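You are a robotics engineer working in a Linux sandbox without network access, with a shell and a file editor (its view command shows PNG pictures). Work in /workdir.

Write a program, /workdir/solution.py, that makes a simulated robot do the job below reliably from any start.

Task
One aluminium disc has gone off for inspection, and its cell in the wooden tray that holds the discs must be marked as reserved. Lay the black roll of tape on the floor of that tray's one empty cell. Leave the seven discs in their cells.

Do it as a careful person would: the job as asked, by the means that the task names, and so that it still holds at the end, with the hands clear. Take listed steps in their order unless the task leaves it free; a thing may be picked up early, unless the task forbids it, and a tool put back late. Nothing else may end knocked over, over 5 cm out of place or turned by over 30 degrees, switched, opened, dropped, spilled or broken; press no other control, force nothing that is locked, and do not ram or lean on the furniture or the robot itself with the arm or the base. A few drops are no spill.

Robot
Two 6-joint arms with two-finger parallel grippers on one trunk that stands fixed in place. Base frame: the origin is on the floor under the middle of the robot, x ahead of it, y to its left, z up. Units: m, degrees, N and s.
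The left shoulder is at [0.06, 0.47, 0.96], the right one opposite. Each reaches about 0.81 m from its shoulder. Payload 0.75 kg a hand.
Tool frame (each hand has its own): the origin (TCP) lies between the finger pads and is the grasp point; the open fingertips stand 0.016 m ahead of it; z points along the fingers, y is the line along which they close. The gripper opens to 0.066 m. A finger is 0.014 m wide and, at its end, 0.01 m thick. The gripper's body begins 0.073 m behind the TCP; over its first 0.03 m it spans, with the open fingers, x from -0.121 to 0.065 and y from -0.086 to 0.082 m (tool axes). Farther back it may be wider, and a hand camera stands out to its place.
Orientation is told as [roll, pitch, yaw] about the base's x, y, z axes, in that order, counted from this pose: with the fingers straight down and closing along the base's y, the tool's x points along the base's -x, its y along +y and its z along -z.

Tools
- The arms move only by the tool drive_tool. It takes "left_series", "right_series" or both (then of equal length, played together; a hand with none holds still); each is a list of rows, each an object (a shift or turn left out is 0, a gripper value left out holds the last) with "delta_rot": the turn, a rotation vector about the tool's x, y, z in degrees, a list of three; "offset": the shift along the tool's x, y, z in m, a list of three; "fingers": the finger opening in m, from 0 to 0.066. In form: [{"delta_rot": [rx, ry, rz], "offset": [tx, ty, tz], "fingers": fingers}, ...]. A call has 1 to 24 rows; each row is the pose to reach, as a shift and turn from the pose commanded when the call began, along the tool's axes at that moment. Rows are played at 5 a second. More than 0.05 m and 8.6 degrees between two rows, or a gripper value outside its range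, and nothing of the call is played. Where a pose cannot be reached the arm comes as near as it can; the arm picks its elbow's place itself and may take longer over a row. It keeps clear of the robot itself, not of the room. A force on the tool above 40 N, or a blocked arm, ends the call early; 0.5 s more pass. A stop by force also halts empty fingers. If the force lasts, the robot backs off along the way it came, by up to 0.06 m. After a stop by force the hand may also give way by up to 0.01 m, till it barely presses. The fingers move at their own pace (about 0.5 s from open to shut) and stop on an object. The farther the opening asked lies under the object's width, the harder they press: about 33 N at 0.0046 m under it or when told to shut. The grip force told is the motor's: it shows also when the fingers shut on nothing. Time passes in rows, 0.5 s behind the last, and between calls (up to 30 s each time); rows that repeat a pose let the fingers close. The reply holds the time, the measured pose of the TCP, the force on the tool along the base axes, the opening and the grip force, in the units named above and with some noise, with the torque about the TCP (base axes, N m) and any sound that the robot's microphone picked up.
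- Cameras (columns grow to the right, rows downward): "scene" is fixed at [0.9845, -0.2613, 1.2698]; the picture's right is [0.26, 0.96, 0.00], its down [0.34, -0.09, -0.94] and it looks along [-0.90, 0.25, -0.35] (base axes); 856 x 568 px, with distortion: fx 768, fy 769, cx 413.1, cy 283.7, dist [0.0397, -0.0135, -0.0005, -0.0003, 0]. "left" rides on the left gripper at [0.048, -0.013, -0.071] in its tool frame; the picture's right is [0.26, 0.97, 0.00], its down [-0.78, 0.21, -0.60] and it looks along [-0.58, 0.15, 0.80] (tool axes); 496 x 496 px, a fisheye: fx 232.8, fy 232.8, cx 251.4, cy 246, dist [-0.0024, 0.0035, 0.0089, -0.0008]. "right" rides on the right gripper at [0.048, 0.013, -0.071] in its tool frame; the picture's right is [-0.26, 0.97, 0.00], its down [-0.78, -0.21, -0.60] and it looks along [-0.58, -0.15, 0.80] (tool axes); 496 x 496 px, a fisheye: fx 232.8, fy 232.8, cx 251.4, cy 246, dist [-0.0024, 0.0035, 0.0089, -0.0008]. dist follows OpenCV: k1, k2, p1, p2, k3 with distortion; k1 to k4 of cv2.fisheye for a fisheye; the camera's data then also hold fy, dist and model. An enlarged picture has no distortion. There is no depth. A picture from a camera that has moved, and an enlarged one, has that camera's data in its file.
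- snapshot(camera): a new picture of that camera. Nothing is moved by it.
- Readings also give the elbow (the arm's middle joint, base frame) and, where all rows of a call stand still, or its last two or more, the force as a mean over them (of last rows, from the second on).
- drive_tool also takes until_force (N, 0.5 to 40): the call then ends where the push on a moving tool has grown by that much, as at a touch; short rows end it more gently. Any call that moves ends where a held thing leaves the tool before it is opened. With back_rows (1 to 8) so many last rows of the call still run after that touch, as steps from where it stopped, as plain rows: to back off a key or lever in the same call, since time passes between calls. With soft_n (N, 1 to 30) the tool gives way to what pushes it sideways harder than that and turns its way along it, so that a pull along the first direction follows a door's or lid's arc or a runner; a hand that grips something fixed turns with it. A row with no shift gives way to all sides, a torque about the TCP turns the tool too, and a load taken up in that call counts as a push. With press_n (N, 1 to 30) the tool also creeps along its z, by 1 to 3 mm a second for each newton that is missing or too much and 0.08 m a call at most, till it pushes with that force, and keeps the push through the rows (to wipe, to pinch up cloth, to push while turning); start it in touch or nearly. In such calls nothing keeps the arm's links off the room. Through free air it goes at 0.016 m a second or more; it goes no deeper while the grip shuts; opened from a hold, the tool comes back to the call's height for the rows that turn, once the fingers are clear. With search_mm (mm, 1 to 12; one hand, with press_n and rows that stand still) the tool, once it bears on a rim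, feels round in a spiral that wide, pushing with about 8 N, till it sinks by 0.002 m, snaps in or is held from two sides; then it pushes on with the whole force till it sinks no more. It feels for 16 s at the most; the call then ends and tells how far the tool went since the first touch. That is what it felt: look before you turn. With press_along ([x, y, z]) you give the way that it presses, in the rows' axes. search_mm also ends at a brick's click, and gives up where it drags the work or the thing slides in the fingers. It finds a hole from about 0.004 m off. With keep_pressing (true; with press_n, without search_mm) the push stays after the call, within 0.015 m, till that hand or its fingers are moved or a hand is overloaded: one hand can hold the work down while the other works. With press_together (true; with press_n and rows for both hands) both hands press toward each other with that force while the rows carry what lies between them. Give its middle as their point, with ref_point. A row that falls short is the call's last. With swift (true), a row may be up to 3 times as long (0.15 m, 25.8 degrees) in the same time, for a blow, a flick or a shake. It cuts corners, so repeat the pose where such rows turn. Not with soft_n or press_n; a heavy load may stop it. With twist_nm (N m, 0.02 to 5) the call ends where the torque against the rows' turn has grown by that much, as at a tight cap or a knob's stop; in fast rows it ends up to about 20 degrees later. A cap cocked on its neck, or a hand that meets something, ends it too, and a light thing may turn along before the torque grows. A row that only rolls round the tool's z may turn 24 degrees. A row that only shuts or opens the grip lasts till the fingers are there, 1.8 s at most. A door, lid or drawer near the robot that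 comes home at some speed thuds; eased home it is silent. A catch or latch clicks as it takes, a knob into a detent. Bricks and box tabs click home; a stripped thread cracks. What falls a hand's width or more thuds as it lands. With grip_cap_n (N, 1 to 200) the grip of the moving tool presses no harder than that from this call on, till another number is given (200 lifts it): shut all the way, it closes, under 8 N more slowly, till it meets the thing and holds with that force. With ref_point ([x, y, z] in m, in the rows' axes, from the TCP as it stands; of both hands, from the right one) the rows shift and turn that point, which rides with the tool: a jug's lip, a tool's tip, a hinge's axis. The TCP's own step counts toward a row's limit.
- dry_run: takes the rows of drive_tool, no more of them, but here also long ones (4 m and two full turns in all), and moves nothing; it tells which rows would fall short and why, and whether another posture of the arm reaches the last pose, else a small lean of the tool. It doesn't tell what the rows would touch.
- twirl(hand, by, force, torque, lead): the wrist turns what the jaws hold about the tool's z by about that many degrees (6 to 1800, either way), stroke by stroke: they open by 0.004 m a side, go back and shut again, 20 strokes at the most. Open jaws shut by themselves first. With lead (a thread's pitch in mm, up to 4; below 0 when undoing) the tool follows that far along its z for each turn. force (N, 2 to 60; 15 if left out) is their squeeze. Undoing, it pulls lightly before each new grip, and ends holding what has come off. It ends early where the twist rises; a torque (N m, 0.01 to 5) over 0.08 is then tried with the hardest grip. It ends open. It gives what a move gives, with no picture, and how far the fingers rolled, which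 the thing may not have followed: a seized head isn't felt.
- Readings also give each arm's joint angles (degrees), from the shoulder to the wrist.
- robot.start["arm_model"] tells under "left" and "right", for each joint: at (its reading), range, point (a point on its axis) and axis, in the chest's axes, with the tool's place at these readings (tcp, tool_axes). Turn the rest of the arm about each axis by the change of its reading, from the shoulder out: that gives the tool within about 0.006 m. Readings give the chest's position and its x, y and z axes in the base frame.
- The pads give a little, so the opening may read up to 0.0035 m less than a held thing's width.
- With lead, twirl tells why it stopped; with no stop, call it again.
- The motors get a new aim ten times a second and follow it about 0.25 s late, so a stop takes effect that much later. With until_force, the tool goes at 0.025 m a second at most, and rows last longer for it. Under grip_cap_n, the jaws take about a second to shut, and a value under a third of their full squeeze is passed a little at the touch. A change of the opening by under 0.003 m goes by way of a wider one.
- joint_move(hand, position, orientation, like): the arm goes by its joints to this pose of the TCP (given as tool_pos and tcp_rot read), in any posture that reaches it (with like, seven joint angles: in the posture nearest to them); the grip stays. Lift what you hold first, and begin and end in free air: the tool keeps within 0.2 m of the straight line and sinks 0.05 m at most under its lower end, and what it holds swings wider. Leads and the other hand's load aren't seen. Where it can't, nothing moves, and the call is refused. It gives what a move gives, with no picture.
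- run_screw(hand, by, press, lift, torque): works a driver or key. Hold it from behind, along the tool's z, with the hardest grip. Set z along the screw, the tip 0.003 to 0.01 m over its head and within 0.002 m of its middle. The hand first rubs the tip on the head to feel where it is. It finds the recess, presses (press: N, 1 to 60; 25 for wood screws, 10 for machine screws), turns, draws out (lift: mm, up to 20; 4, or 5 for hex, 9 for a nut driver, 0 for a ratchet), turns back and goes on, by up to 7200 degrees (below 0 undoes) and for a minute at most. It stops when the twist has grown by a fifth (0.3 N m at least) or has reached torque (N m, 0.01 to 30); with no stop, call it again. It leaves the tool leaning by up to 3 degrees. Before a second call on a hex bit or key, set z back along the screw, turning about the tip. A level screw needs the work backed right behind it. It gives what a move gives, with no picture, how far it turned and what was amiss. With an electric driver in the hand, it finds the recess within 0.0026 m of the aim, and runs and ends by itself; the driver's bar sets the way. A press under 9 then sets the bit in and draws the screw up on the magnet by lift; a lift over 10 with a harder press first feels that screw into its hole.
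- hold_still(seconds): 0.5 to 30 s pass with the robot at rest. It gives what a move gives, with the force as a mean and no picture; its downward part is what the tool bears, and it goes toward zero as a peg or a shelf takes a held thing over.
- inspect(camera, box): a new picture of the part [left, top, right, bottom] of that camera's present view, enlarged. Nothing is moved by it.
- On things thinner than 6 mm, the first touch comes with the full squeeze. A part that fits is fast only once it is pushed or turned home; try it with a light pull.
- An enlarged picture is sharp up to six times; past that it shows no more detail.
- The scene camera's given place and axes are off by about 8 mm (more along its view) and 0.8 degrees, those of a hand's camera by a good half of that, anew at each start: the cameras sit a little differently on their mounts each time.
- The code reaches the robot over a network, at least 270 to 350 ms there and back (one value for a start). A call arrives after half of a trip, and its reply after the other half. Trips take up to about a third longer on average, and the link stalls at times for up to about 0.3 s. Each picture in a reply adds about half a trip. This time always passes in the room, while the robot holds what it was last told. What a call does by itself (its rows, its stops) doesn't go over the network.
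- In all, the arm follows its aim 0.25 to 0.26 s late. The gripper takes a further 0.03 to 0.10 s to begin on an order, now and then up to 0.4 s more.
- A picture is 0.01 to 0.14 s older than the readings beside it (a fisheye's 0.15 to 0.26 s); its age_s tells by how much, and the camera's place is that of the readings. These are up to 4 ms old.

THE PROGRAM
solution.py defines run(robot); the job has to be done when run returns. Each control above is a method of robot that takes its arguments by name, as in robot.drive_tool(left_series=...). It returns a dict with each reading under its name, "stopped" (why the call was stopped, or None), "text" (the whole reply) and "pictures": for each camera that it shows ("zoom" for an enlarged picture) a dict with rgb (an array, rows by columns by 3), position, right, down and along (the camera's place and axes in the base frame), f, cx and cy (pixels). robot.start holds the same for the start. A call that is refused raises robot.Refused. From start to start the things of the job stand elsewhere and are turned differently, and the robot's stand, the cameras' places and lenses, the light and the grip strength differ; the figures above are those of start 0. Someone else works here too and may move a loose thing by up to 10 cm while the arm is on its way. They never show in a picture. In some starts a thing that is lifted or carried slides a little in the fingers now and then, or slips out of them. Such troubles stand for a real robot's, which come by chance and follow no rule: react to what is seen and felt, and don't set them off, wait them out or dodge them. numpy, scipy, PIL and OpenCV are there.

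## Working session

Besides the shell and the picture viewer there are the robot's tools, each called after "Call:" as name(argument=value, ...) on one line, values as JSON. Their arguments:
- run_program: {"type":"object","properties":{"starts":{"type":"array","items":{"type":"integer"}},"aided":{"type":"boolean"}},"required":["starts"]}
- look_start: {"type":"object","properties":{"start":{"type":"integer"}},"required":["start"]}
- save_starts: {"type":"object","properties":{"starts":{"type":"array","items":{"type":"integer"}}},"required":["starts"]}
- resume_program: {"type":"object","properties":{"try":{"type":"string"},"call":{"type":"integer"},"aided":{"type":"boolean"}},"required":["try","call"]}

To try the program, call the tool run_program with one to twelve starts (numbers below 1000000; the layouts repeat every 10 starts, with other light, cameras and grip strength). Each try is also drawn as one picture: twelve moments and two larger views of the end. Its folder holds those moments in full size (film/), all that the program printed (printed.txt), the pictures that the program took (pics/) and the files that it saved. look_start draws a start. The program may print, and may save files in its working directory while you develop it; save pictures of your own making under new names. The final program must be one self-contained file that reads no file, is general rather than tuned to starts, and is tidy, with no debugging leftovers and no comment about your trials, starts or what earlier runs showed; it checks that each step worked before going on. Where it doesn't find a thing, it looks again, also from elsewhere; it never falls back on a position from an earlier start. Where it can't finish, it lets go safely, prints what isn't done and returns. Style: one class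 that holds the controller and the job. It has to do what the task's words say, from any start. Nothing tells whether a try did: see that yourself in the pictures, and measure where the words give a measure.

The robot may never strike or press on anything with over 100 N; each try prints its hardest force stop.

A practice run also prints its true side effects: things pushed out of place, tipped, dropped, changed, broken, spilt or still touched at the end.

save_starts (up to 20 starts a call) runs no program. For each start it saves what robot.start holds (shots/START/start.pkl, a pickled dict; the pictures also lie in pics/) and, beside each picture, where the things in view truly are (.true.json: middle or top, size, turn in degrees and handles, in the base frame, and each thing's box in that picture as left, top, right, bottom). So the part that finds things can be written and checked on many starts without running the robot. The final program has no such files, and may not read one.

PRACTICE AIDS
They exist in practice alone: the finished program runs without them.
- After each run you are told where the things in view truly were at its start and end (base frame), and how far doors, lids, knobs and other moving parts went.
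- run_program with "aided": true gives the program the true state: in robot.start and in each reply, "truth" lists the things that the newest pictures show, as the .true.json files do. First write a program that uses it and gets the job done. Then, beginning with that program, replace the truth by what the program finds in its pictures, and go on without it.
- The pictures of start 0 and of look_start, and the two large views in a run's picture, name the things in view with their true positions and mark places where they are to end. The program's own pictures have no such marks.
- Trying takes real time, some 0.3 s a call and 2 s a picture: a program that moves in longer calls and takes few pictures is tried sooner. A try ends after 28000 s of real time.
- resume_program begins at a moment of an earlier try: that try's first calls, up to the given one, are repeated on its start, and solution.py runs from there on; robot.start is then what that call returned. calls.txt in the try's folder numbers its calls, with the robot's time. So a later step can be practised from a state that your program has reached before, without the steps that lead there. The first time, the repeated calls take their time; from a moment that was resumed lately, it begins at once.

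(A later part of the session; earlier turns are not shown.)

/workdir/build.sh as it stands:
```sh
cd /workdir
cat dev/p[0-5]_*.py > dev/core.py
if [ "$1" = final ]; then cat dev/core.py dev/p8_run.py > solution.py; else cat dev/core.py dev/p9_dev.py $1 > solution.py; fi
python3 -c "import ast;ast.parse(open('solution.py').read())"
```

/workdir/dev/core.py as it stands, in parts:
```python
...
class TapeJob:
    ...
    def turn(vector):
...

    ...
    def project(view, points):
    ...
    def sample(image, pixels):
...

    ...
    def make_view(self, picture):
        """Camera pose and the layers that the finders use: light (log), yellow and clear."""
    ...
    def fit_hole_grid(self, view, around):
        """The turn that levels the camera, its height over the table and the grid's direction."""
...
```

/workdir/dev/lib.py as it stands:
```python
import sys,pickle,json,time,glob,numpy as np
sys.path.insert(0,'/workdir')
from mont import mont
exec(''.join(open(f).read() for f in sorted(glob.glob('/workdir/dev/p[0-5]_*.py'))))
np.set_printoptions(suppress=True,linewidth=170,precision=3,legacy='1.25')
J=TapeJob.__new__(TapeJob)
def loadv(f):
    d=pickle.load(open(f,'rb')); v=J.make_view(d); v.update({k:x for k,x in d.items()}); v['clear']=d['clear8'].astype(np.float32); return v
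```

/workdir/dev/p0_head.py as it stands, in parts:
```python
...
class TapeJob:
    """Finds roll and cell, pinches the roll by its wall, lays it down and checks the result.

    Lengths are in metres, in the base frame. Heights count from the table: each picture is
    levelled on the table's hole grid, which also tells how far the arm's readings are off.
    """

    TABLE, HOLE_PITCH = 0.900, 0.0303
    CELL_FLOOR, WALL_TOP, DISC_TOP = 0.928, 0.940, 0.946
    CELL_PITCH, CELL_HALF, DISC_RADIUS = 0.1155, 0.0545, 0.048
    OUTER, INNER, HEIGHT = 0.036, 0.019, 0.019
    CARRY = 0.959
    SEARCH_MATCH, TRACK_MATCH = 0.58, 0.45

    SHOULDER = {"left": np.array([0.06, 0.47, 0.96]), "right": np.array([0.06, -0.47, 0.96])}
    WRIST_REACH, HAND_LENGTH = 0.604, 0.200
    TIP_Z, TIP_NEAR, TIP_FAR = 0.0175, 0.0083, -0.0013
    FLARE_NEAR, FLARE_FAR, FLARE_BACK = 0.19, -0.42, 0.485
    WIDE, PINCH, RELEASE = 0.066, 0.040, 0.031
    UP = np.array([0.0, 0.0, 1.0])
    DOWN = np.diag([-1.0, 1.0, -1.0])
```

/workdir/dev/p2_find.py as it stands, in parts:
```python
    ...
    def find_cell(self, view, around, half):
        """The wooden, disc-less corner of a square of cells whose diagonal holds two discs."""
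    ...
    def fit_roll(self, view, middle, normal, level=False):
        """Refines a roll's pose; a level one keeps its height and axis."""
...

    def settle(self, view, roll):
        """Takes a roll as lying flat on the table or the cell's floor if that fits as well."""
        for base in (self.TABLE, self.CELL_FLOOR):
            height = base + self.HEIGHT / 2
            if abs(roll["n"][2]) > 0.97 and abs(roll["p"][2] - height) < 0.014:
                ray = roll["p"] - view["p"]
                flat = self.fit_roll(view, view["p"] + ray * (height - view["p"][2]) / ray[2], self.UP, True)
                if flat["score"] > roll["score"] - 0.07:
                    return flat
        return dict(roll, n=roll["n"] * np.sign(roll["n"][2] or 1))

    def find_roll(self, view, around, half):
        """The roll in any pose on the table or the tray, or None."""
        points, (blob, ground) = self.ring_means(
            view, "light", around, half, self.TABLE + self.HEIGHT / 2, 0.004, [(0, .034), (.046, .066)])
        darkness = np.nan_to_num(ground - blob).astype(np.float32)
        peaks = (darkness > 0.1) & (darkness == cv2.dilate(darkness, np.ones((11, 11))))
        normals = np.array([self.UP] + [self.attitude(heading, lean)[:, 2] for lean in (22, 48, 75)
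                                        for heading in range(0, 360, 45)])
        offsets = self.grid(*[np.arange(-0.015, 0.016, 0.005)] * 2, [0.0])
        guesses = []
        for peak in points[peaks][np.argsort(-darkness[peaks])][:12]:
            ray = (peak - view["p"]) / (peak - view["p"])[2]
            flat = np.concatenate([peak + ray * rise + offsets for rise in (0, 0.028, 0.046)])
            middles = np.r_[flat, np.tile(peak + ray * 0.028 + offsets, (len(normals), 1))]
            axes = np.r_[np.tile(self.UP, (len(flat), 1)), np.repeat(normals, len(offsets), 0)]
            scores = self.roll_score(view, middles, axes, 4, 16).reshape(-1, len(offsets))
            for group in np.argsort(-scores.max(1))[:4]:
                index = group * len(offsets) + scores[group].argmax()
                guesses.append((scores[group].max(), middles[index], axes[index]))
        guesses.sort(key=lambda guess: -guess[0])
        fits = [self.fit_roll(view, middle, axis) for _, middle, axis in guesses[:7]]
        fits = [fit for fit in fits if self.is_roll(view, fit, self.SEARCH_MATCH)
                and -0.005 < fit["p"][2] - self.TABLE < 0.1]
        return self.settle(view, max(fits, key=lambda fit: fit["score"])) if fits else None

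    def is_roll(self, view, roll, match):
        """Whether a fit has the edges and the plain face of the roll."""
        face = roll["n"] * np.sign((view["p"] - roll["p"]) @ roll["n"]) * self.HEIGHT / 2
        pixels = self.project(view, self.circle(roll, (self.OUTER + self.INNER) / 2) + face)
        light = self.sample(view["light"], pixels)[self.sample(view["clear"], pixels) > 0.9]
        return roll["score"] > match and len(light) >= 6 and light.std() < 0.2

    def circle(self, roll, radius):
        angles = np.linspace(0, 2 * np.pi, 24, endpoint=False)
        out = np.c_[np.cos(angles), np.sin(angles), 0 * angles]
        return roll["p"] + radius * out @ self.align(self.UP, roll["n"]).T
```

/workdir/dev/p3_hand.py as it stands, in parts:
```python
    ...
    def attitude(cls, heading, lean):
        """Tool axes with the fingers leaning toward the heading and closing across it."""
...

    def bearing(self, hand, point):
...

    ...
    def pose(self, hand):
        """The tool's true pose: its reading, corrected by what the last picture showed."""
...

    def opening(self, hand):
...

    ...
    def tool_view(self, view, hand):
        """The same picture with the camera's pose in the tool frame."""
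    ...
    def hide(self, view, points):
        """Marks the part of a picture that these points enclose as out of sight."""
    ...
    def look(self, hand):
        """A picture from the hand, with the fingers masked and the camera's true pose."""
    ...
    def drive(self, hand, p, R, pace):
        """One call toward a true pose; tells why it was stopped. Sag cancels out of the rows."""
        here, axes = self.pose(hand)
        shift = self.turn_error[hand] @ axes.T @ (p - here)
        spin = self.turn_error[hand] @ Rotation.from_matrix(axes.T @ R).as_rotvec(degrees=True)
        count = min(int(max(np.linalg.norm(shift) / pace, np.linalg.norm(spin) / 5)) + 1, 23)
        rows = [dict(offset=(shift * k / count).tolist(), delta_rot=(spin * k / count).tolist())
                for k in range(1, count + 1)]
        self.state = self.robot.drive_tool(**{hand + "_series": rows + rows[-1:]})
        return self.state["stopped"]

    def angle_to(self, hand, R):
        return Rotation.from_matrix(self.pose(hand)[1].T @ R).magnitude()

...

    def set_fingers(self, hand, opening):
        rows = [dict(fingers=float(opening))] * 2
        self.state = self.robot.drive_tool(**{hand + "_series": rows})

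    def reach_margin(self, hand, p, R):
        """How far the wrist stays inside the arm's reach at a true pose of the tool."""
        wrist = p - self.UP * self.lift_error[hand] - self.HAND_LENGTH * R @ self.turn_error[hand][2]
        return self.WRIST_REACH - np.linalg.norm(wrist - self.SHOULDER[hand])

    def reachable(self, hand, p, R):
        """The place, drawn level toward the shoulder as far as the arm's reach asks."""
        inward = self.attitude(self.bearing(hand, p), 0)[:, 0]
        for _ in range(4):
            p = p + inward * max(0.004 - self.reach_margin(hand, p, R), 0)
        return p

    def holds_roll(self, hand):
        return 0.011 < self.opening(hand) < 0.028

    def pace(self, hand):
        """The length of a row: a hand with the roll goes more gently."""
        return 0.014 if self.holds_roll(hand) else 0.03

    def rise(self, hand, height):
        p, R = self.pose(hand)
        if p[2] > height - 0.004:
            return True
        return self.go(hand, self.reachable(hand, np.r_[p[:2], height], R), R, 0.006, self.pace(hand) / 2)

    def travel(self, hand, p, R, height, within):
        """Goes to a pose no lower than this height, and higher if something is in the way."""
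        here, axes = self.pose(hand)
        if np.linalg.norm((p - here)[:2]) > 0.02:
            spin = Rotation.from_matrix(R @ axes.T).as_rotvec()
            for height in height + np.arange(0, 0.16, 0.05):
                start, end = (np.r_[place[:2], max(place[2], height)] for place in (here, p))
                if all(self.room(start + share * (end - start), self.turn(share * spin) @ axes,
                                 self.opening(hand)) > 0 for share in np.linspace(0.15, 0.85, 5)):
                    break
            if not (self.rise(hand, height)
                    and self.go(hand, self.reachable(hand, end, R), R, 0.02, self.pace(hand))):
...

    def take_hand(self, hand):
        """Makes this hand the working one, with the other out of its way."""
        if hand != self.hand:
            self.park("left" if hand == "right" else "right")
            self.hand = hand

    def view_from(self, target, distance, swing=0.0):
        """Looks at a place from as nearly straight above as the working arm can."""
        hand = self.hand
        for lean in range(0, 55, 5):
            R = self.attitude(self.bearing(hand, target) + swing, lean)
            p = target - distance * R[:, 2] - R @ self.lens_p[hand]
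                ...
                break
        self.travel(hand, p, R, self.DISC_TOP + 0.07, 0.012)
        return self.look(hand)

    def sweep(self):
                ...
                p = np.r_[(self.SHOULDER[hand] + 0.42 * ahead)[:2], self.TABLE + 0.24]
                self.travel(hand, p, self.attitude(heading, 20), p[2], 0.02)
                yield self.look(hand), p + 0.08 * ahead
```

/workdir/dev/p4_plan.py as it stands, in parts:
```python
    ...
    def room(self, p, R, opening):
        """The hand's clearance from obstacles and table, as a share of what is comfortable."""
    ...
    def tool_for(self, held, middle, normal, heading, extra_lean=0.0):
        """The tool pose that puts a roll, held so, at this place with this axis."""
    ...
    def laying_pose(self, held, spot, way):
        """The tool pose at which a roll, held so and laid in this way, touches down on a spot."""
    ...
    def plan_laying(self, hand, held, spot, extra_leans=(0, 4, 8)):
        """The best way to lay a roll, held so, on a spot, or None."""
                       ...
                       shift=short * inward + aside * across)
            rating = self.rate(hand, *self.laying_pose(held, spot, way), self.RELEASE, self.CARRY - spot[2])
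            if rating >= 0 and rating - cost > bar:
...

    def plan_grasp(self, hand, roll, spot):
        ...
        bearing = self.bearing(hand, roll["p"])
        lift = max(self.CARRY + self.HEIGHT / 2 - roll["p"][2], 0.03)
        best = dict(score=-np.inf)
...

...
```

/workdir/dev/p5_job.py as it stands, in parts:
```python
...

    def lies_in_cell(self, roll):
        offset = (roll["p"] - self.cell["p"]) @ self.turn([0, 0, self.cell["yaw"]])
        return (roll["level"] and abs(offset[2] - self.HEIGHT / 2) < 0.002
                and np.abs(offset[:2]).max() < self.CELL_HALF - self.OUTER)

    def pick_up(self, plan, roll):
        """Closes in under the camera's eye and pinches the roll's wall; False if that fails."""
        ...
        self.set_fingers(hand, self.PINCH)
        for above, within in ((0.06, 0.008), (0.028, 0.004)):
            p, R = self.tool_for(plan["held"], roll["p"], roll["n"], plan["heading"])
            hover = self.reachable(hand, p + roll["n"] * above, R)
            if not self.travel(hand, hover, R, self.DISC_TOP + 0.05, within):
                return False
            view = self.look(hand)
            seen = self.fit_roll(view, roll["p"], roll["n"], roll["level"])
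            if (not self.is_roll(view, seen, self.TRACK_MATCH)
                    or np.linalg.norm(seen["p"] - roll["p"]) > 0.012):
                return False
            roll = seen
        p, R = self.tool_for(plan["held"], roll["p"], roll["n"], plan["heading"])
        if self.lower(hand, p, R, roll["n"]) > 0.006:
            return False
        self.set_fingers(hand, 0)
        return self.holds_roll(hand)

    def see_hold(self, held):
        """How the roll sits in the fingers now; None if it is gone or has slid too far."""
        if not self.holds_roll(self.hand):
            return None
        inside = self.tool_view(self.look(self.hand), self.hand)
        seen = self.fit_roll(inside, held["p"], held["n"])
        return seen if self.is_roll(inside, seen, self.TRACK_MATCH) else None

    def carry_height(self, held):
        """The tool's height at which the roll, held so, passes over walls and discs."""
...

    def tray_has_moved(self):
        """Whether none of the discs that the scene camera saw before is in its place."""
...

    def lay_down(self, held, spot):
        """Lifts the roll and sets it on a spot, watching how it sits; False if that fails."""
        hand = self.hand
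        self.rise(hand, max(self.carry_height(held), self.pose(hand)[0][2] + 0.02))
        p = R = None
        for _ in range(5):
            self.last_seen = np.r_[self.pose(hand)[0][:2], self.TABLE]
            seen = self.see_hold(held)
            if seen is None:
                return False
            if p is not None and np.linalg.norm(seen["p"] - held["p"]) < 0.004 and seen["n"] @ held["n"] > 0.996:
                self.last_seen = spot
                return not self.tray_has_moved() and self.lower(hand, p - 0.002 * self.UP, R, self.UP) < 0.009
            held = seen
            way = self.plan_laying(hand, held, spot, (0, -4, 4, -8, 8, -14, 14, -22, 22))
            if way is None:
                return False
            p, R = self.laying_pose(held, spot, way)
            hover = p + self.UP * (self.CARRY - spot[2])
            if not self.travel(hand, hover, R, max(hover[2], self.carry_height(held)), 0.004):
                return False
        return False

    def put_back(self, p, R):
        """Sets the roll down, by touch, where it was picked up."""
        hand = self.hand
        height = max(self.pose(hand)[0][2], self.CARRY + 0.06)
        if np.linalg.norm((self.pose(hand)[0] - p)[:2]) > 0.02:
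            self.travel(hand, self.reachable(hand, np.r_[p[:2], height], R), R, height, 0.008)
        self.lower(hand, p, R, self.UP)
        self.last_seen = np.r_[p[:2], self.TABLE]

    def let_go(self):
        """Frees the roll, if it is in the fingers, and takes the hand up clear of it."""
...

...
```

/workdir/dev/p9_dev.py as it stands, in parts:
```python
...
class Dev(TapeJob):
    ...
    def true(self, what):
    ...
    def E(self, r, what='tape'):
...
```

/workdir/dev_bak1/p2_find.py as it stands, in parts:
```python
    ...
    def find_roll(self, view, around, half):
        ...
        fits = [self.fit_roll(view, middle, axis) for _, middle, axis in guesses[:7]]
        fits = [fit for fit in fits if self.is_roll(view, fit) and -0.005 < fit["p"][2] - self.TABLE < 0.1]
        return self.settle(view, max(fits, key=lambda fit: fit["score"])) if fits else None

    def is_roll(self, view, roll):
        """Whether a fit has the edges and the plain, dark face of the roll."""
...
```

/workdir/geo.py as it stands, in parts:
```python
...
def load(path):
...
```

```bash
cd /workdir && python3 - <<'E'
s=open('dev/p0_head.py').read()
s=s.replace("    CARRY = 0.959\n","    CARRY, HOVER = 0.968, 0.956\n")
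open('dev/p0_head.py','w').write(s)

s=open('dev/p3_hand.py').read()
a=s.index("    def angle_to"); b=s.index("    def take_hand")
s=s[:a]+'''    def set_fingers(self, hand, opening):
        rows = [dict(fingers=float(opening))] * 2
        self.state = self.robot.drive_tool(**{hand + "_series": rows})

    def holds_roll(self, hand):
        return 0.011 < self.opening(hand) < 0.028

    def reach_margin(self, hand, p, R):
        """How far the wrist stays inside the arm's reach at a true pose of the tool."""
        wrist = p - self.UP * self.lift_error[hand] - self.HAND_LENGTH * R @ self.turn_error[hand][2]
        return self.WRIST_REACH - np.linalg.norm(wrist - self.SHOULDER[hand])

    def reachable(self, hand, p, R):
        """The place, drawn level toward the shoulder as far as the arm's reach asks."""
        inward = self.attitude(self.bearing(hand, p), 0)[:, 0]
        for _ in range(4):
            p = p + inward * max(0.004 - self.reach_margin(hand, p, R), 0)
        return p

    def rise(self, hand, height):
        """Goes straight up to at least this height."""
        start, R = self.pose(hand)
        for _ in range(4):
            if self.pose(hand)[0][2] > height - 0.004:
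                return True
            if self.drive(hand, np.r_[start[:2], height], R, 0.008 if self.holds_roll(hand) else 0.02):
                break
        return self.pose(hand)[0][2] > height - 0.008

    def glide(self, hand, p, R, height):
        """Goes level till it is over a place; False if something holds it up.

        Joint friction lets the tool sink when it sets off sideways, so low paths go in short
        stages, and each stage makes good the height lost.
        """
        stage = 0.025 if self.holds_roll(hand) else 0.3
        for _ in range(30):
            here, axes = self.pose(hand)
            level = max(here[2], height)
            way = self.reachable(hand, np.r_[p[:2], level], R)[:2] - here[:2]
            spin = Rotation.from_matrix(R @ axes.T).as_rotvec()
            length = max(np.linalg.norm(way), 0.1 * np.linalg.norm(spin))
            if length < 0.008:
                return True
            share = 1 / np.ceil(length / stage)
            goal, axes = np.r_[here[:2] + share * way, level], self.turn(share * spin) @ axes
            goal = self.reachable(hand, goal, axes)
            if (self.drive(hand, goal, axes, 0.012 if self.holds_roll(hand) else 0.03)
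                    or np.linalg.norm((goal - self.pose(hand)[0])[:2]) > 0.02):
                break
        return False

    def lower(self, hand, p, R, axis):
        """Comes down on a pose in short steps till it is there or bears; tells what is left."""
        free, stalls = None, 0
        left = (self.pose(hand)[0] - p) @ axis
        for _ in range(int(left / 0.004) + 8):
            here, axes = self.pose(hand)
            aside = p - here + left * axis
            step = (aside * (np.linalg.norm(aside) > 0.0025)
                    - axis * np.clip(left, 0.003, max(0.005, left / 4)))
            if Rotation.from_matrix(axes.T @ R).magnitude() > 0.04:
                axes = R
            if left < 0.001 or stalls == 2 or self.drive(hand, here + step, axes, 0.005):
                break
            gained = (here - self.pose(hand)[0]) @ axis
            left -= gained
            push = np.array(self.state[hand + "_contact_force"]) @ axis
            if gained > 0.003:
                free = min(free or np.inf, max(push, 7))
            if push > (free or 10) + 10:
                break
            stalls = stalls + 1 if gained < 0.0012 and push > (free or 8) + 1.5 else 0
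        return (self.pose(hand)[0] - p) @ axis

    def travel(self, hand, p, R, height):
        """Goes to over a pose at no less than this height, higher if something is in the way."""
        here, axes = self.pose(hand)
        spin = Rotation.from_matrix(R @ axes.T).as_rotvec()
        for height in height + np.arange(0, 0.16, 0.05):
            start, end = (np.r_[place[:2], max(here[2], height)] for place in (here, p))
            if all(self.room(start + share * (end - start), self.turn(share * spin) @ axes,
                             self.opening(hand)) > 0 for share in np.linspace(0.1, 0.9, 6)):
                break
        return self.rise(hand, height) and self.glide(hand, p, R, height)

    def fly(self, hand, p, R):
        """Takes the empty hand to a pose well clear of everything."""
        self.rise(hand, self.DISC_TOP + 0.07)
        here, axes = self.pose(hand)
        spin = Rotation.from_matrix(R @ axes.T).as_rotvec()
        if any(self.room(here + share * (p - here), self.turn(share * spin) @ axes, self.WIDE) < 0.5
               for share in np.linspace(0.1, 0.9, 6)):
            self.travel(hand, p, R, p[2])
        for _ in range(3):
            here, axes = self.pose(hand)
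            miss = np.linalg.norm(p - here) + 0.1 * Rotation.from_matrix(axes.T @ R).magnitude()
            if miss < 0.025 or self.drive(hand, p, R, 0.03):
                break

    def park(self, hand):
        """Takes an arm up and back to its own side."""
        rest = np.array([0.28, np.sign(self.SHOULDER[hand][1]) * 0.37, self.TABLE + 0.30])
        self.fly(hand, rest, self.attitude(self.bearing(hand, rest), 0))

'''+s[b:]
s=s.replace("        self.travel(hand, p, R, self.DISC_TOP + 0.07, 0.012)\n","        self.fly(hand, p, R)\n")
s=s.replace("self.travel(hand, p, self.attitude(heading, 20), p[2], 0.02)","self.fly(hand, p, self.attitude(heading, 20))")
s=s.replace('''        here, axes = self.pose(hand)
        shift = self.turn_error[hand] @ axes.T @ (p - here)''','''        here, axes = self.pose(hand)
        shift = self.turn_error[hand] @ axes.T @ (self.reachable(hand, p, R) - here)''')
open('dev/p3_hand.py','w').write(s)

s=open('dev/p4_plan.py').read()
s=s.replace("self.RELEASE, self.CARRY - spot[2])","self.RELEASE, self.HOVER - spot[2])").replace("lift = max(self.CARRY + self.HEIGHT / 2 - roll[\"p\"][2], 0.03)","lift = max(self.HOVER + self.HEIGHT / 2 - roll[\"p\"][2], 0.03)")
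open('dev/p4_plan.py','w').write(s)

s=open('dev/p5_job.py').read()
a=s.index("        for above, within in"); b=s.index("    def carry_height")
s=s[:a]+'''        p, R = self.tool_for(plan["held"], roll["p"], roll["n"], plan["heading"])
        hover = p + roll["n"] * 0.06
        if not self.travel(hand, hover, R, max(hover[2], self.DISC_TOP + 0.06)):
            return False
        for above, axis in ((0.06, self.UP), (0.03, roll["n"])):
            if self.lower(hand, p + roll["n"] * above, R, axis) > 0.02:
                return False
            seen = self.fit_roll(self.look(hand), roll["p"], roll["n"], roll["level"])
            if seen["score"] < self.TRACK_MATCH or np.linalg.norm(seen["p"] - roll["p"]) > 0.012:
                return False
            roll = seen
            p, R = self.tool_for(plan["held"], roll["p"], roll["n"], plan["heading"])
        if self.lower(hand, p, R, roll["n"]) > 0.006:
            return False
        self.set_fingers(hand, 0)
        return self.holds_roll(hand)

    def see_hold(self, held):
        """How the roll sits in the fingers now; None if it is gone or has slid too far."""
        if not self.holds_roll(self.hand):
            return None
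        seen = self.fit_roll(self.tool_view(self.look(self.hand), self.hand), held["p"], held["n"])
        return seen if seen["score"] > self.TRACK_MATCH else None

'''+s[b:]
a=s.index("    def lay_down"); b=s.index("    def let_go")
s=s[:a]+'''    def lay_down(self, held, spot):
        """Lifts the roll and sets it on a spot, watching how it sits; False if that fails."""
        hand = self.hand
        self.rise(hand, max(self.carry_height(held), self.pose(hand)[0][2] + 0.02))
        held = self.see_hold(held)
        for _ in range(4):
            way = held and self.plan_laying(hand, held, spot, (0, -4, 4, -8, 8, -14, 14, -22, 22))
            if not way:
                break
            p, R = self.laying_pose(held, spot, way)
            height = max(p[2] + self.CARRY - spot[2], self.carry_height(held))
            if not self.travel(hand, p, R, height) or self.tray_has_moved():
                break
            self.last_seen = spot
            self.lower(hand, p + self.UP * (self.HOVER - spot[2]), R, self.UP)
            before, held = held, self.see_hold(held)
            if held and np.linalg.norm(held["p"] - before["p"]) < 0.005 and held["n"] @ before["n"] > 0.99:
                return self.lower(hand, p - 0.002 * self.UP, R, self.UP) < 0.009
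        return False

    def put_back(self, p, R):
        """Sets the roll down, by touch, where it was picked up."""
        hand = self.hand
        if np.linalg.norm((self.pose(hand)[0] - p)[:2]) > 0.02:
            self.travel(hand, p, R, self.CARRY + 0.07)
        here = self.pose(hand)[0]
        self.last_seen = np.r_[here[:2], self.TABLE]
        self.lower(hand, np.r_[here[:2], p[2]], R, self.UP)

'''+s[b:]
open('dev/p5_job.py','w').write(s)

s=open('dev/p2_find.py').read()
a=s.index("    def settle"); b=s.index("    def find_roll")
s=s[:a]+'''    def settle(self, view, roll):
        """Takes a roll as lying flat on the table or the cell's floor if that fits as well."""
        ray = (roll["p"] - view["p"]) / (roll["p"] - view["p"])[2]
        fits = [dict(roll, n=roll["n"] * np.sign(roll["n"][2] or 1), score=roll["score"] - 0.05)]
        for base in (self.TABLE, self.CELL_FLOOR):
            rise = base + self.HEIGHT / 2 - roll["p"][2]
            if abs(rise) < 0.016:
                flat = self.fit_roll(view, roll["p"] + ray * rise, self.UP, True)
                if base == self.TABLE or self.cell_offset(flat) < self.CELL_HALF - self.OUTER + 0.003:
                    fits.append(flat)
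        return max(fits, key=lambda fit: fit["score"])

    def cell_offset(self, roll):
        """How far a roll is from the cell's middle, toward the nearest wall."""
        return np.abs((roll["p"] - self.cell["p"]) @ self.turn([0, 0, self.cell["yaw"]])[:, :2]).max()

'''+s[b:]
s=s.replace("self.is_roll(view, fit, self.SEARCH_MATCH)","self.is_roll(view, fit)").replace("def is_roll(self, view, roll, match):","def is_roll(self, view, roll):").replace('roll["score"] > match and','roll["score"] > self.SEARCH_MATCH and')
open('dev/p2_find.py','w').write(s)

s=open('dev/p5_job.py').read()
a=s.index("    def lies_in_cell"); b=s.index("    def pick_up")
s=s[:a]+'''    def lies_in_cell(self, roll):
        return (roll["level"] and roll["p"][2] > self.CELL_FLOOR
                and self.cell_offset(roll) < self.CELL_HALF - self.OUTER)

'''+s[b:]
open('dev/p5_job.py','w').write(s)

s=open('dev/p9_dev.py').read()
a=s.index("    def is_roll"); b=s.index("    def tray_has_moved")
s=s[:a]+'''    def fit_roll(self, view, *a):
        r = super().fit_roll(view, *a)
        import sys
        if sys._getframe(1).f_code.co_name in ('pick_up', 'see_hold'): print('TRACK', self.E(r) if r['p'][2] > .5 else 'inhand', round(float(r['score']), 2))
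        return r
'''+s[b:]
open('dev/p9_dev.py','w').write(s)
E
cat > dev/t_hand.py <<'E'
from lib import *
from multiprocessing import Pool
def stats(v,r):
    face=r["n"]*np.sign((v["p"]-r["p"])@r["n"])*J.HEIGHT/2
    px=J.project(v,J.circle(r,(J.OUTER+J.INNER)/2)+face); l=J.sample(v["light"],px)[J.sample(v["clear"],px)>.9]
    return round(float(l.std()),2), round(float(np.percentile(v["light"][v["clear"]>0],75)-np.median(l)),2)
def one(f):
    v=loadv(f); t=v['truth']['insulating tape roll']; c=v['truth']['disc tray cell 1']
    if v['opening']<.06: return
    J.cell=dict(p=np.array(c['top']),yaw=np.radians(c['yaw']))
    ce=np.array(t['centre']); vis=J.sample(v['clear'],J.project(v,J.circle(dict(p=ce,n=J.UP),.036))).mean()
    out=[f[5:-4],'vis',round(vis,2),'d',round(np.linalg.norm(ce-v['p']),2),'tilt',t['tilt']]
    r=J.find_roll(v,ce+[.03,.02,0],.3)
    out+=[r and (((r['p']-ce)*1000).round(0),round(r['score'],2),r['level'],round(np.degrees(np.arccos(r['n'][2]))),stats(v,r))]
    J.hide(v,np.r_[J.circle(dict(p=ce+[0,0,.03],n=J.UP),.045),J.circle(dict(p=ce-[0,0,.03],n=J.UP),.045)])
    r=J.find_roll(v,ce,.35); out+=['FALSE',(round(r['score'],2),stats(v,r),r['p'])] if r else []
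    return ' '.join(map(str,out))
TapeJob.SEARCH_MATCH=float(sys.argv[1])
with Pool(2) as P:
    for o in P.imap(one,sys.argv[2:]):
        if o: print(o,flush=True)
E
sh build.sh; export OMP_NUM_THREADS=1 OPENBLAS_NUM_THREADS=1; time python3 dev/t_hand.py .45 runs/005_start2/v*.pkl runs/006*/v*.pkl runs/008_start1[04679]/v*.pkl runs/008_start1[238]/v0*.pkl
```

```text
005_start2/v00 vis 1.0 d 0.3 tilt 0 (array([ 1., -0.,  0.]), 0.78, True, 0, (0.02, 0.98))
005_start2/v01 vis 1.0 d 0.22 tilt 0 (array([-0.,  1.,  0.]), 0.69, True, 0, (0.09, 0.6)) FALSE (0.41, (0.17, 1.01), array([0.564, 0.066, 0.941]))
005_start2/v02 vis 1.0 d 0.17 tilt 0 (array([-1.,  1.,  0.]), 0.74, True, 0, (0.12, 0.71))
005_start2/v03 vis 1.0 d 0.2 tilt 0 (array([-0.,  1.,  0.]), 0.67, True, 0, (0.1, 0.57))
005_start2/v08 vis 1.0 d 0.22 tilt 12 (array([ 0., -0., -1.]), 0.66, False, 13, (0.05, 0.65))
005_start2/v09 vis 1.0 d 0.16 tilt 12 (array([-1.,  1.,  0.]), 0.61, False, 12, (0.1, 0.69))
005_start2/v10 vis 1.0 d 0.2 tilt 12 (array([-0., -0.,  1.]), 0.65, False, 13, (0.04, 0.67))
005_start2/v15 vis 1.0 d 0.22 tilt 14 (array([ 1., -1., -1.]), 0.72, False, 15, (0.07, 0.68))
005_start2/v16 vis 1.0 d 0.16 tilt 14 (array([-1.,  1., -1.]), 0.71, False, 16, (0.05, 0.75))
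005_start2/v17 vis 1.0 d 0.2 tilt 14 (array([ 1.,  0., -2.]), 0.73, False, 14, (0.07, 0.68))
005_start2/v22 vis 1.0 d 0.22 tilt 56 (array([-0., -1., -0.]), 0.7, False, 57, (0.02, 1.27))
005_start2/v23 vis 1.0 d 0.17 tilt 56 (array([-2., -1.,  2.]), 0.68, False, 57, (0.04, 1.22))
005_start2/v24 vis 1.0 d 0.2 tilt 56 (array([-1., -1.,  1.]), 0.7, False, 56, (0.02, 1.26))
005_start2/v29 vis 1.0 d 0.23 tilt 54 (array([ 0., -0.,  1.]), 0.66, False, 57, (0.03, 1.24))
005_start2/v30 vis 1.0 d 0.17 tilt 54 (array([-1.,  1., -0.]), 0.71, False, 56, (0.03, 1.23))
005_start2/v31 vis 1.0 d 0.2 tilt 54 (array([-0.,  0., -1.]), 0.67, False, 55, (0.03, 1.26))
005_start2/v36 vis 1.0 d 1.14 tilt 90 None
006_start1/v00 vis 0.45 d 0.32 tilt 0 (array([1., 0., 0.]), 0.82, True, 0, (0.04, 0.72))
006_start1/v01 vis 1.0 d 0.2 tilt 0 (array([ 2., -2.,  0.]), 0.84, True, 0, (0.08, 0.64)) FALSE (0.46, (0.03, 1.32), array([0.404, 0.208, 0.943]))
006_start1/v05 vis 0.86 d 0.32 tilt 0 (array([ 1., -1.,  0.]), 0.82, True, 0, (0.04, 0.76))
006_start1/v06 vis 1.0 d 0.21 tilt 0 (array([ 1., -1.,  0.]), 0.84, True, 0, (0.08, 0.75))
006_start1/v10 vis 1.0 d 0.3 tilt 0 (array([ 2., -1.,  0.]), 0.83, True, 0, (0.02, 0.85))
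006_start1/v11 vis 1.0 d 0.2 tilt 0 (array([ 1., -1.,  0.]), 0.81, True, 0, (0.06, 0.8)) FALSE (0.41, (0.18, 0.6), array([0.482, 0.259, 0.959]))
006_start1/v12 vis 0.54 d 0.2 tilt 0 (array([214., 143.,  31.]), 0.45, False, 33, (0.19, 0.71)) FALSE (0.44, (0.19, 0.72), array([0.722, 0.193, 0.94 ]))
006_start1/v13 vis 1.0 d 0.2 tilt 0 (array([ 1., -2.,  0.]), 0.65, True, 0, (0.08, 0.83)) FALSE (0.46, (0.15, 0.6), array([ 0.79 , -0.001,  0.909]))
006_start1/v20 vis 1.0 d 0.23 tilt 0 (array([-2., -3.,  0.]), 0.85, True, 0, (0.03, 0.78))
006_start1/v21 vis 1.0 d 0.2 tilt 0 (array([-1., -3.,  0.]), 0.84, True, 0, (0.03, 0.79))
006_start5/v00 vis 0.0 d 0.2 tilt 0 None
006_start5/v01 vis 1.0 d 0.19 tilt 0 (array([2., 3., 0.]), 0.68, True, 0, (0.04, 0.8))
006_start5/v08 vis 1.0 d 0.24 tilt 0 (array([3., 3., 0.]), 0.85, True, 0, (0.04, 0.79))
006_start5/v09 vis 1.0 d 0.2 tilt 0 (array([4., 3., 0.]), 0.83, True, 0, (0.05, 0.79))
008_start10/v00 vis 1.0 d 0.3 tilt 0 (array([-0., -2.,  0.]), 0.77, True, 0, (0.02, 0.86)) FALSE (0.45, (0.17, 0.37), array([0.331, 0.029, 0.941]))
008_start10/v01 vis 1.0 d 0.2 tilt 0 (array([-0., -1.,  0.]), 0.67, True, 0, (0.09, 0.72))
008_start10/v06 vis 0.81 d 0.3 tilt 0 (array([-0., -1.,  0.]), 0.77, True, 0, (0.02, 0.88))
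008_start10/v07 vis 1.0 d 0.2 tilt 0 (array([0., 0., 0.]), 0.66, True, 0, (0.08, 0.63))
008_start10/v12 vis 1.0 d 0.23 tilt 0 (array([-1., -1.,  0.]), 0.78, True, 0, (0.07, 0.63))
008_start10/v13 vis 1.0 d 0.2 tilt 0 (array([-0., -1.,  0.]), 0.79, True, 0, (0.07, 0.65))
008_start14/v00 vis 1.0 d 0.3 tilt 0 (array([ 1., -3.,  0.]), 0.84, True, 0, (0.03, 0.75))
008_start14/v01 vis 1.0 d 0.2 tilt 0 (array([ 2., -3.,  0.]), 0.78, True, 0, (0.09, 0.67))
008_start14/v05 vis 1.0 d 0.31 tilt 0 (array([ 1., -4.,  0.]), 0.84, True, 0, (0.02, 0.79)) FALSE (0.43, (0.1, 0.48), array([0.709, 0.19 , 0.934]))
008_start14/v06 vis 1.0 d 0.2 tilt 0 (array([ 2., -5.,  0.]), 0.8, True, 0, (0.08, 0.72))
008_start14/v09 vis 1.0 d 0.3 tilt 0 (array([ 2., -2.,  0.]), 0.84, True, 0, (0.02, 0.82)) FALSE (0.43, (0.12, 0.41), array([ 0.804, -0.071,  0.935]))
008_start14/v10 vis 1.0 d 0.2 tilt 0 (array([ 2., -5.,  0.]), 0.76, True, 0, (0.08, 0.74))
008_start14/v15 vis 1.0 d 0.23 tilt 0 (array([ 1., -2.,  0.]), 0.75, True, 0, (0.04, 0.52))
008_start14/v16 vis 1.0 d 0.19 tilt 0 (array([ 1., -3.,  0.]), 0.76, True, 0, (0.06, 0.6))
008_start16/v00 vis 0.21 d 0.23 tilt 0 None
008_start16/v01 vis 1.0 d 0.19 tilt 0 (array([ 1., -3.,  0.]), 0.69, True, 0, (0.09, 0.77))
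008_start16/v03 vis 0.0 d 0.25 tilt 0 None
008_start16/v04 vis 1.0 d 0.21 tilt 0 (array([ 3., -4.,  0.]), 0.74, True, 0, (0.01, 0.75))
008_start16/v05 vis 1.0 d 0.2 tilt 0 (array([ 2., -3.,  0.]), 0.74, True, 0, (0.09, 0.7))
008_start16/v10 vis 1.0 d 0.23 tilt 0 (array([ 2., -2.,  0.]), 0.78, True, 0, (0.02, 0.53))
008_start16/v11 vis 1.0 d 0.2 tilt 0 (array([ 2., -1.,  0.]), 0.78, True, 0, (0.01, 0.55))
008_start17/v00 vis 0.58 d 0.3 tilt 0 (array([-1.,  5.,  0.]), 0.84, True, 0, (0.06, 0.77))
008_start17/v01 vis 1.0 d 0.2 tilt 0 (array([-4.,  7.,  0.]), 0.7, True, 0, (0.08, 0.57)) FALSE (0.59, (0.14, 0.33), array([0.251, 0.248, 0.947]))
008_start17/v04 vis 0.58 d 0.29 tilt 0 (array([-3.,  6.,  0.]), 0.84, True, 0, (0.05, 0.81))
008_start17/v05 vis 1.0 d 0.2 tilt 0 (array([-4.,  8.,  0.]), 0.77, True, 0, (0.07, 0.53)) FALSE (0.56, (0.11, 0.32), array([0.252, 0.239, 0.952]))
008_start17/v10 vis 0.58 d 0.29 tilt 0 (array([-3.,  6.,  0.]), 0.86, True, 0, (0.05, 0.78)) FALSE (0.43, (0.19, 0.72), array([0.636, 0.083, 0.938]))
008_start17/v11 vis 1.0 d 0.2 tilt 0 (array([-5.,  8.,  0.]), 0.71, True, 0, (0.08, 0.55)) FALSE (0.58, (0.15, 0.33), array([0.251, 0.245, 0.948]))
008_start17/v16 vis 0.58 d 0.29 tilt 0 (array([-2.,  6.,  0.]), 0.86, True, 0, (0.05, 0.8))
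008_start17/v17 vis 1.0 d 0.2 tilt 0 (array([-5.,  8.,  0.]), 0.72, True, 0, (0.07, 0.55)) FALSE (0.5, (0.08, 0.34), array([0.244, 0.246, 0.943]))
008_start17/v22 vis 1.0 d 0.23 tilt 0 (array([-3.,  5.,  0.]), 0.83, True, 0, (0.03, 0.53)) FALSE (0.46, (0.2, 0.7), array([ 0.765, -0.461,  0.933]))
008_start17/v23 vis 1.0 d 0.2 tilt 0 (array([-3.,  6.,  0.]), 0.82, True, 0, (0.03, 0.56))
008_start19/v00 vis 0.13 d 0.27 tilt 0 None
008_start19/v01 vis 1.0 d 0.19 tilt 0 (array([-2., -2.,  0.]), 0.71, True, 0, (0.03, 0.82))
008_start19/v06 vis 1.0 d 0.22 tilt 0 (array([-0., -0.,  0.]), 0.82, True, 0, (0.04, 0.9))
008_start19/v07 vis 1.0 d 0.2 tilt 0 (array([-1., -1.,  0.]), 0.78, True, 0, (0.03, 0.9))
008_start19/v12 vis 1.0 d 0.22 tilt 0 (array([-2., -0.,  0.]), 0.83, True, 0, (0.04, 0.89))
008_start19/v13 vis 1.0 d 0.2 tilt 0 (array([-2., -0.,  0.]), 0.77, True, 0, (0.03, 0.9))
008_start12/v00 vis 0.84 d 0.31 tilt 0 (array([ 0., -3.,  0.]), 0.79, True, 0, (0.03, 0.92))
008_start12/v01 vis 1.0 d 0.21 tilt 0 (array([-0., -1.,  0.]), 0.62, True, 0, (0.09, 0.65)) FALSE (0.44, (0.19, 0.04), array([ 0.65 , -0.051,  0.936]))
008_start12/v05 vis 1.0 d 0.32 tilt 0 (array([-0., -3.,  0.]), 0.82, True, 0, (0.03, 0.89))
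008_start12/v06 vis 1.0 d 0.21 tilt 0 (array([ 1., -0.,  0.]), 0.65, True, 0, (0.09, 0.63)) FALSE (0.44, (0.18, 0.27), array([ 0.644, -0.051,  0.938]))
008_start13/v00 vis 0.67 d 0.29 tilt 0 (array([-2.,  1.,  0.]), 0.82, True, 0, (0.05, 0.75))
008_start13/v01 vis 1.0 d 0.2 tilt 0 (array([-2.,  4.,  0.]), 0.72, True, 0, (0.07, 0.59)) FALSE (0.44, (0.11, 0.8), array([0.19 , 0.239, 0.937]))
008_start13/v06 vis 0.71 d 0.29 tilt 0 (array([-1.,  2.,  0.]), 0.82, True, 0, (0.05, 0.74))
008_start13/v07 vis 1.0 d 0.2 tilt 0 (array([-2.,  5.,  0.]), 0.68, True, 0, (0.07, 0.59))
008_start18/v00 vis 0.0 d 0.32 tilt 0 (array([267., 185.,  28.]), 0.5, False, 13, (0.02, -0.05)) FALSE (0.49, (0.02, -0.05), array([0.534, 0.125, 0.942]))
008_start18/v01 vis 1.0 d 0.21 tilt 0 (array([-4.,  4.,  0.]), 0.63, True, 0, (0.05, 0.8))
008_start18/v06 vis 0.0 d 0.31 tilt 0 None
008_start18/v07 vis 1.0 d 0.2 tilt 0 (array([-3.,  3.,  0.]), 0.59, True, 0, (0.02, 0.84))
real	1m30.303s
user	2m51.687s
sys	0m2.721s
```

```bash
cd /workdir && python3 - <<'E'
s=open('dev/p0_head.py').read()
s=s.replace("SEARCH_MATCH, TRACK_MATCH = 0.58, 0.45","SEARCH_MATCH, TRACK_MATCH = 0.69, 0.45")
open('dev/p0_head.py','w').write(s)
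s=open('dev/p2_find.py').read()
a=s.index("        fits = [fit for fit in fits if self.is_roll"); b=s.index("    def circle")
s=s[:a]+'''        best = max((fit for fit in fits if -0.005 < fit["p"][2] - self.TABLE < 0.1),
                   key=lambda fit: self.evidence(view, fit), default=None)
        return self.settle(view, best) if best and self.evidence(view, best) > self.SEARCH_MATCH else None

    def evidence(self, view, roll):
        """A fit's edge score, raised where its face is dark and lowered where it isn't plain."""
        face = roll["n"] * np.sign((view["p"] - roll["p"]) @ roll["n"]) * self.HEIGHT / 2
        pixels = self.project(view, self.circle(roll, (self.OUTER + self.INNER) / 2) + face)
        light = self.sample(view["light"], pixels)[self.sample(view["clear"], pixels) > 0.9]
        if len(light) < 6:
            return 0
        darkness = np.percentile(view["light"][view["clear"] > 0], 75) - np.median(light)
        return roll["score"] + 0.25 * min(darkness, 0.8) - 1.5 * max(light.std() - 0.1, 0)

'''+s[b:]
open('dev/p2_find.py','w').write(s)
E
cat > dev/t_scene.py <<'E'
from lib import *
from multiprocessing import Pool
TapeJob.SEARCH_MATCH=.5
def one(s):
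    r=pickle.load(open(f'shots/{s}/start.pkl','rb')); T=json.load(open(f'shots/{s}/pics/000_scene.true.json'))['things']
    tape=[t for t in T if 'tape' in t['name']][0]['centre']; cell=[t for t in T if 'cell' in t['name']][0]
    v=J.make_view(r['pictures']['scene'])
    c=J.find_cell(v,[.55,0],.7)
    if c is None: return (s,'no cell')
    g=J.fit_hole_grid(v,c['p'])
    if g and g['count']>=20: v['R']=g['tilt']@v['R']; v['p'][2]=.9+g['height']; c=J.find_cell(v,[.55,0],.7)
    J.cell=c
    ro=J.find_roll(v,c['p'],.4)
    return (s,'holes',g and g['count'],((c['p']-cell['top'])[:2]*1000).round(0),round(c['score'],2),'roll',ro and (((ro['p']-tape)*1000).round(0),round(ro['score'],2),ro['level'],round(J.evidence(v,ro),2)))
with Pool(2) as P:
    for o in P.imap(one,range(int(sys.argv[1]),int(sys.argv[2]))): print(*o)
E
export OMP_NUM_THREADS=1 OPENBLAS_NUM_THREADS=1; python3 dev/t_scene.py 0 40; sh build.sh
```

```text
0 holes 28 [-5.  2.] 1.0 roll (array([-7.,  3.,  0.]), 0.73, True, 0.89)
1 holes 44 [ 2. -9.] 1.0 roll None
2 holes 34 [ 1. -5.] 1.0 roll (array([ 1., -4.,  0.]), 0.8, True, 1.0)
3 holes 60 [4. 3.] 1.0 roll (array([3., 4., 0.]), 0.76, True, 0.9)
4 holes 69 [ 7. -6.] 1.0 roll (array([ 4., -5.,  0.]), 0.74, True, 0.94)
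5 holes 79 [15. -7.] 1.0 roll (array([14., -6.,  0.]), 0.83, True, 1.03)
6 holes 104 [-1. -1.] 1.0 roll None
7 holes 42 [-1. -4.] 1.0 roll (array([-1., -3.,  0.]), 0.87, True, 1.07)
8 holes 63 [-1. -2.] 1.0 roll (array([-1., -1.,  0.]), 0.74, True, 0.94)
9 holes 53 [5. 8.] 1.0 roll (array([ 1., 12.,  0.]), 0.73, True, 0.86)
10 holes 31 [ -3. -13.] 1.0 roll None
11 holes 49 [-3. -1.] 1.0 roll None
12 holes 32 [12.  4.] 1.0 roll (array([9., 5., 0.]), 0.8, True, 1.0)
13 holes 65 [ -1. -11.] 1.0 roll (array([-2., -9.,  0.]), 0.86, True, 0.96)
14 holes 59 [-11.  10.] 1.0 roll (array([-12.,  12.,   0.]), 0.89, True, 1.09)
15 holes 71 [10. -2.] 1.0 roll (array([ 8., -1.,  0.]), 0.9, True, 1.1)
16 holes 81 [ -5. -10.] 1.0 roll (array([-6., -8.,  0.]), 0.83, True, 0.97)
17 holes 36 [10. -1.] 1.0 roll None
18 holes 60 [-5. -7.] 1.0 roll (array([-6., -7.,  0.]), 0.72, True, 0.92)
19 holes 50 [-13.  -1.] 1.0 roll (array([-18.,   1.,   0.]), 0.84, True, 0.98)
20 holes 40 [15. -5.] 1.0 roll (array([14., -3.,  0.]), 0.85, True, 1.05)
21 holes 34 [  7. -11.] 1.0 roll (array([  2., -14.,  -2.]), 0.72, False, 0.92)
22 holes 20 [4. 3.] 1.0 roll None
23 holes 67 [ 6. -0.] 1.0 roll (array([5., 3., 0.]), 0.82, True, 1.01)
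24 holes 82 [8. 7.] 1.0 roll (array([8., 9., 0.]), 0.8, True, 1.0)
25 holes 71 [ 1. 12.] 1.0 roll (array([ 1., 13.,  0.]), 0.83, True, 1.03)
26 holes 64 [  2. -12.] 1.0 roll (array([  0., -12.,   0.]), 0.63, True, 0.83)
27 holes 54 [-5. -0.] 1.0 roll (array([-7.,  3., -1.]), 0.72, False, 0.89)
28 holes 73 [ 13. -16.] 1.0 roll (array([ 12., -16.,   0.]), 0.71, True, 0.91)
29 holes 74 [ 2. 11.] 1.0 roll (array([-0., 16.,  0.]), 0.85, True, 1.0)
30 holes 69 [-14. -24.] 1.0 roll (array([-11., -21.,   0.]), 0.87, True, 1.07)
31 holes 54 [  1. -26.] 1.0 roll (array([ -1., -28.,   0.]), 0.83, True, 1.03)
32 holes 31 [ -0. -20.] 1.0 roll (array([ -3., -20.,   0.]), 0.68, True, 0.79)
33 holes 67 [-15.  -2.] 1.0 roll (array([-16.,   0.,   0.]), 0.84, True, 1.02)
34 holes 80 [ 9. -7.] 1.0 roll (array([ 8., -5.,  0.]), 0.69, True, 0.88)
35 holes 83 [  4. -11.] 1.0 roll (array([  1., -10.,   0.]), 0.81, True, 1.01)
36 holes 67 [ -0. -20.] 1.0 roll (array([ -1., -16.,   0.]), 0.85, True, 1.02)
37 holes 50 [-5. -0.] 1.0 roll (array([-6.,  2.,  0.]), 0.74, True, 0.94)
38 holes 89 [-26.  -5.] 1.0 roll None
39 holes 57 [10. -3.] 1.0 roll None
```

Call:
run_program(starts=[13,12,18,14,15,11], aided=true)

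```text
start 13: the program ran to its end; ended at 102 s after 62 calls; force stops 0; side effects: none; picture: runs/009_start13/film.png
truly, at the start (base frame, m): insulating tape roll middle [0.383, -0.001, 0.909], turned -102.0 degrees; disc tray cell 1 top [0.516, -0.093, 0.928], turned -45.0 degrees; plywood disc middle [0.556, 0.161, 0.912], turned -45.0 degrees; aluminium disc middle [0.6, -0.177, 0.937], turned -45.0 degrees; aluminium disc middle [0.598, -0.012, 0.937], turned -5.0 degrees; aluminium disc middle [0.681, -0.095, 0.937], turned -5.0 degrees; aluminium disc middle [0.679, 0.069, 0.937], turned 35.0 degrees
truly, at the end (base frame, m): insulating tape roll middle [0.517, -0.098, 0.937], turned -154.0 degrees; disc tray cell 1 top [0.516, -0.093, 0.928], turned -45.0 degrees
PLAN ('right', 'sc', 0.93, 'lean', 10.0, 'side', 1.0, 'swing | PICK True 0.0173 | LAY True 0.0171 | Done: the roll lies in the empty cell.

start 12: the program ran to its end; ended at 100 s after 59 calls; force stops 0; side effects: none; picture: runs/009_start12/film.png
truly, at the start (base frame, m): insulating tape roll middle [0.355, -0.003, 0.909], turned -44.0 degrees; disc tray cell 1 top [0.475, -0.134, 0.928], turned -45.0 degrees; plywood disc middle [0.515, 0.12, 0.912], turned -45.0 degrees; aluminium disc middle [0.559, -0.218, 0.937], turned -45.0 degrees; aluminium disc middle [0.556, -0.053, 0.937], turned -5.0 degrees; aluminium disc middle [0.638, 0.028, 0.937], turned 35.0 degrees; plywood box middle [0.625, 0.222, 0.975], turned -45.0 degrees; aluminium disc middle [0.64, -0.136, 0.937], turned -5.0 degrees; disc tray middle [0.639, -0.054, 0.92], turned -45.0 degrees
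truly, at the end (base frame, m): insulating tape roll middle [0.475, -0.137, 0.937], turned -125.0 degrees; disc tray cell 1 top [0.475, -0.134, 0.928], turned -45.0 degrees; aluminium disc middle [0.559, -0.218, 0.937], turned -45.0 degrees; plywood box middle [0.625, 0.222, 0.975], turned -45.0 degrees; plywood disc middle [0.515, 0.12, 0.912], turned -45.0 degrees
PLAN ('right', 'sc', 0.96, 'lean', -0.0, 'side', -1.0, 'swin | PICK True 0.0178 | LAY True 0.0177 | Done: the roll lies in the empty cell.

start 18: the program ran to its end; ended at 172 s after 103 calls; force stops 0; side effects: none; picture: runs/009_start18/film.png
truly, at the start (base frame, m): insulating tape roll middle [0.269, -0.055, 0.909], turned 54.0 degrees; disc tray cell 1 top [0.518, -0.092, 0.928], turned -45.0 degrees; aluminium disc middle [0.601, -0.175, 0.937], turned -45.0 degrees; plywood disc middle [0.558, 0.162, 0.912], turned -45.0 degrees; aluminium disc middle [0.599, -0.011, 0.937], turned -5.0 degrees; aluminium disc middle [0.682, -0.094, 0.937], turned -5.0 degrees; aluminium disc middle [0.68, 0.071, 0.937], turned 35.0 degrees; disc tray middle [0.682, -0.011, 0.92], turned -45.0 degrees; plywood box middle [0.668, 0.264, 0.975], turned -45.0 degrees
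truly, at the end (base frame, m): insulating tape roll middle [0.519, -0.095, 0.937], turned 85.0 degrees; disc tray cell 1 top [0.518, -0.092, 0.928], turned -45.0 degrees; aluminium disc middle [0.601, -0.175, 0.937], turned -45.0 degrees
PLAN ('right', 'sc', 0.93, 'lean', 10.0, 'side', 1.0, 'swing | PICK False 0.0403 | PLAN ('right', 'sc', 0.91, 'lean', 10.0, 'side', -1.0, 'swin | PICK True 0.018 | LAY True 0.0179 | Done: the roll lies in the empty cell.

start 14: the program ran to its end; ended at 130 s after 83 calls; force stops 0; side effects: none; picture: runs/009_start14/film.png
truly, at the start (base frame, m): insulating tape roll middle [0.482, 0.055, 0.909], turned 98.0 degrees; disc tray cell 1 top [0.544, -0.066, 0.928], turned -45.0 degrees; aluminium disc middle [0.627, -0.149, 0.937], turned -45.0 degrees; aluminium disc middle [0.625, 0.016, 0.937], turned -5.0 degrees
truly, at the end (base frame, m): insulating tape roll middle [0.541, -0.061, 0.937], turned 116.0 degrees; disc tray cell 1 top [0.544, -0.066, 0.928], turned -45.0 degrees
PLAN ('right', 'sc', 0.77, 'lean', 40.0, 'side', 1.0, 'swing | PICK True 0.0211 | LAY True 0.0207 | Done: the roll lies in the empty cell.

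start 15: the program ran to its end; ended at 166 s after 101 calls; force stops 0; side effects: none; picture: runs/009_start15/film.png
truly, at the start (base frame, m): insulating tape roll middle [0.546, 0.13, 0.909], turned 1.0 degrees; disc tray cell 1 top [0.606, -0.004, 0.928], turned -45.0 degrees; plywood disc middle [0.646, 0.25, 0.912], turned -45.0 degrees; aluminium disc middle [0.687, 0.078, 0.937], turned -5.0 degrees; aluminium disc middle [0.689, -0.087, 0.937], turned -45.0 degrees
truly, at the end (base frame, m): insulating tape roll middle [0.606, 0.002, 0.937], turned -10.0 degrees; disc tray cell 1 top [0.606, -0.004, 0.928], turned -45.0 degrees
PLAN ('left', 'sc', 0.58, 'lean', 45.0, 'side', -1.0, 'swing | PICK False 0.0402 | PLAN ('left', 'sc', 0.57, 'lean', 50.0, 'side', 1.0, 'swing' | PICK True 0.0195 | LAY True 0.0198 | Done: the roll lies in the empty cell.

start 11: the program ran to its end; ended at 174 s after 106 calls; force stops 0; side effects: none; picture: runs/009_start11/film.png
truly, at the start (base frame, m): insulating tape roll middle [0.399, 0.071, 0.909], turned -53.0 degrees; disc tray cell 1 top [0.555, -0.054, 0.928], turned -45.0 degrees; plywood disc middle [0.595, 0.2, 0.912], turned -45.0 degrees; aluminium disc middle [0.639, -0.138, 0.937], turned -45.0 degrees; aluminium disc middle [0.636, 0.027, 0.937], turned -5.0 degrees
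truly, at the end (base frame, m): insulating tape roll middle [0.554, -0.06, 0.937], turned -85.0 degrees; disc tray cell 1 top [0.555, -0.054, 0.928], turned -45.0 degrees
PLAN ('right', 'sc', 0.85, 'lean', 30.0, 'side', 1.0, 'swing | PICK False 0.0397 | PLAN ('right', 'sc', 0.84, 'lean', 35.0, 'side', 1.0, 'swing | PICK True 0.019 | LAY True 0.019 | Done: the roll lies in the empty cell.
```

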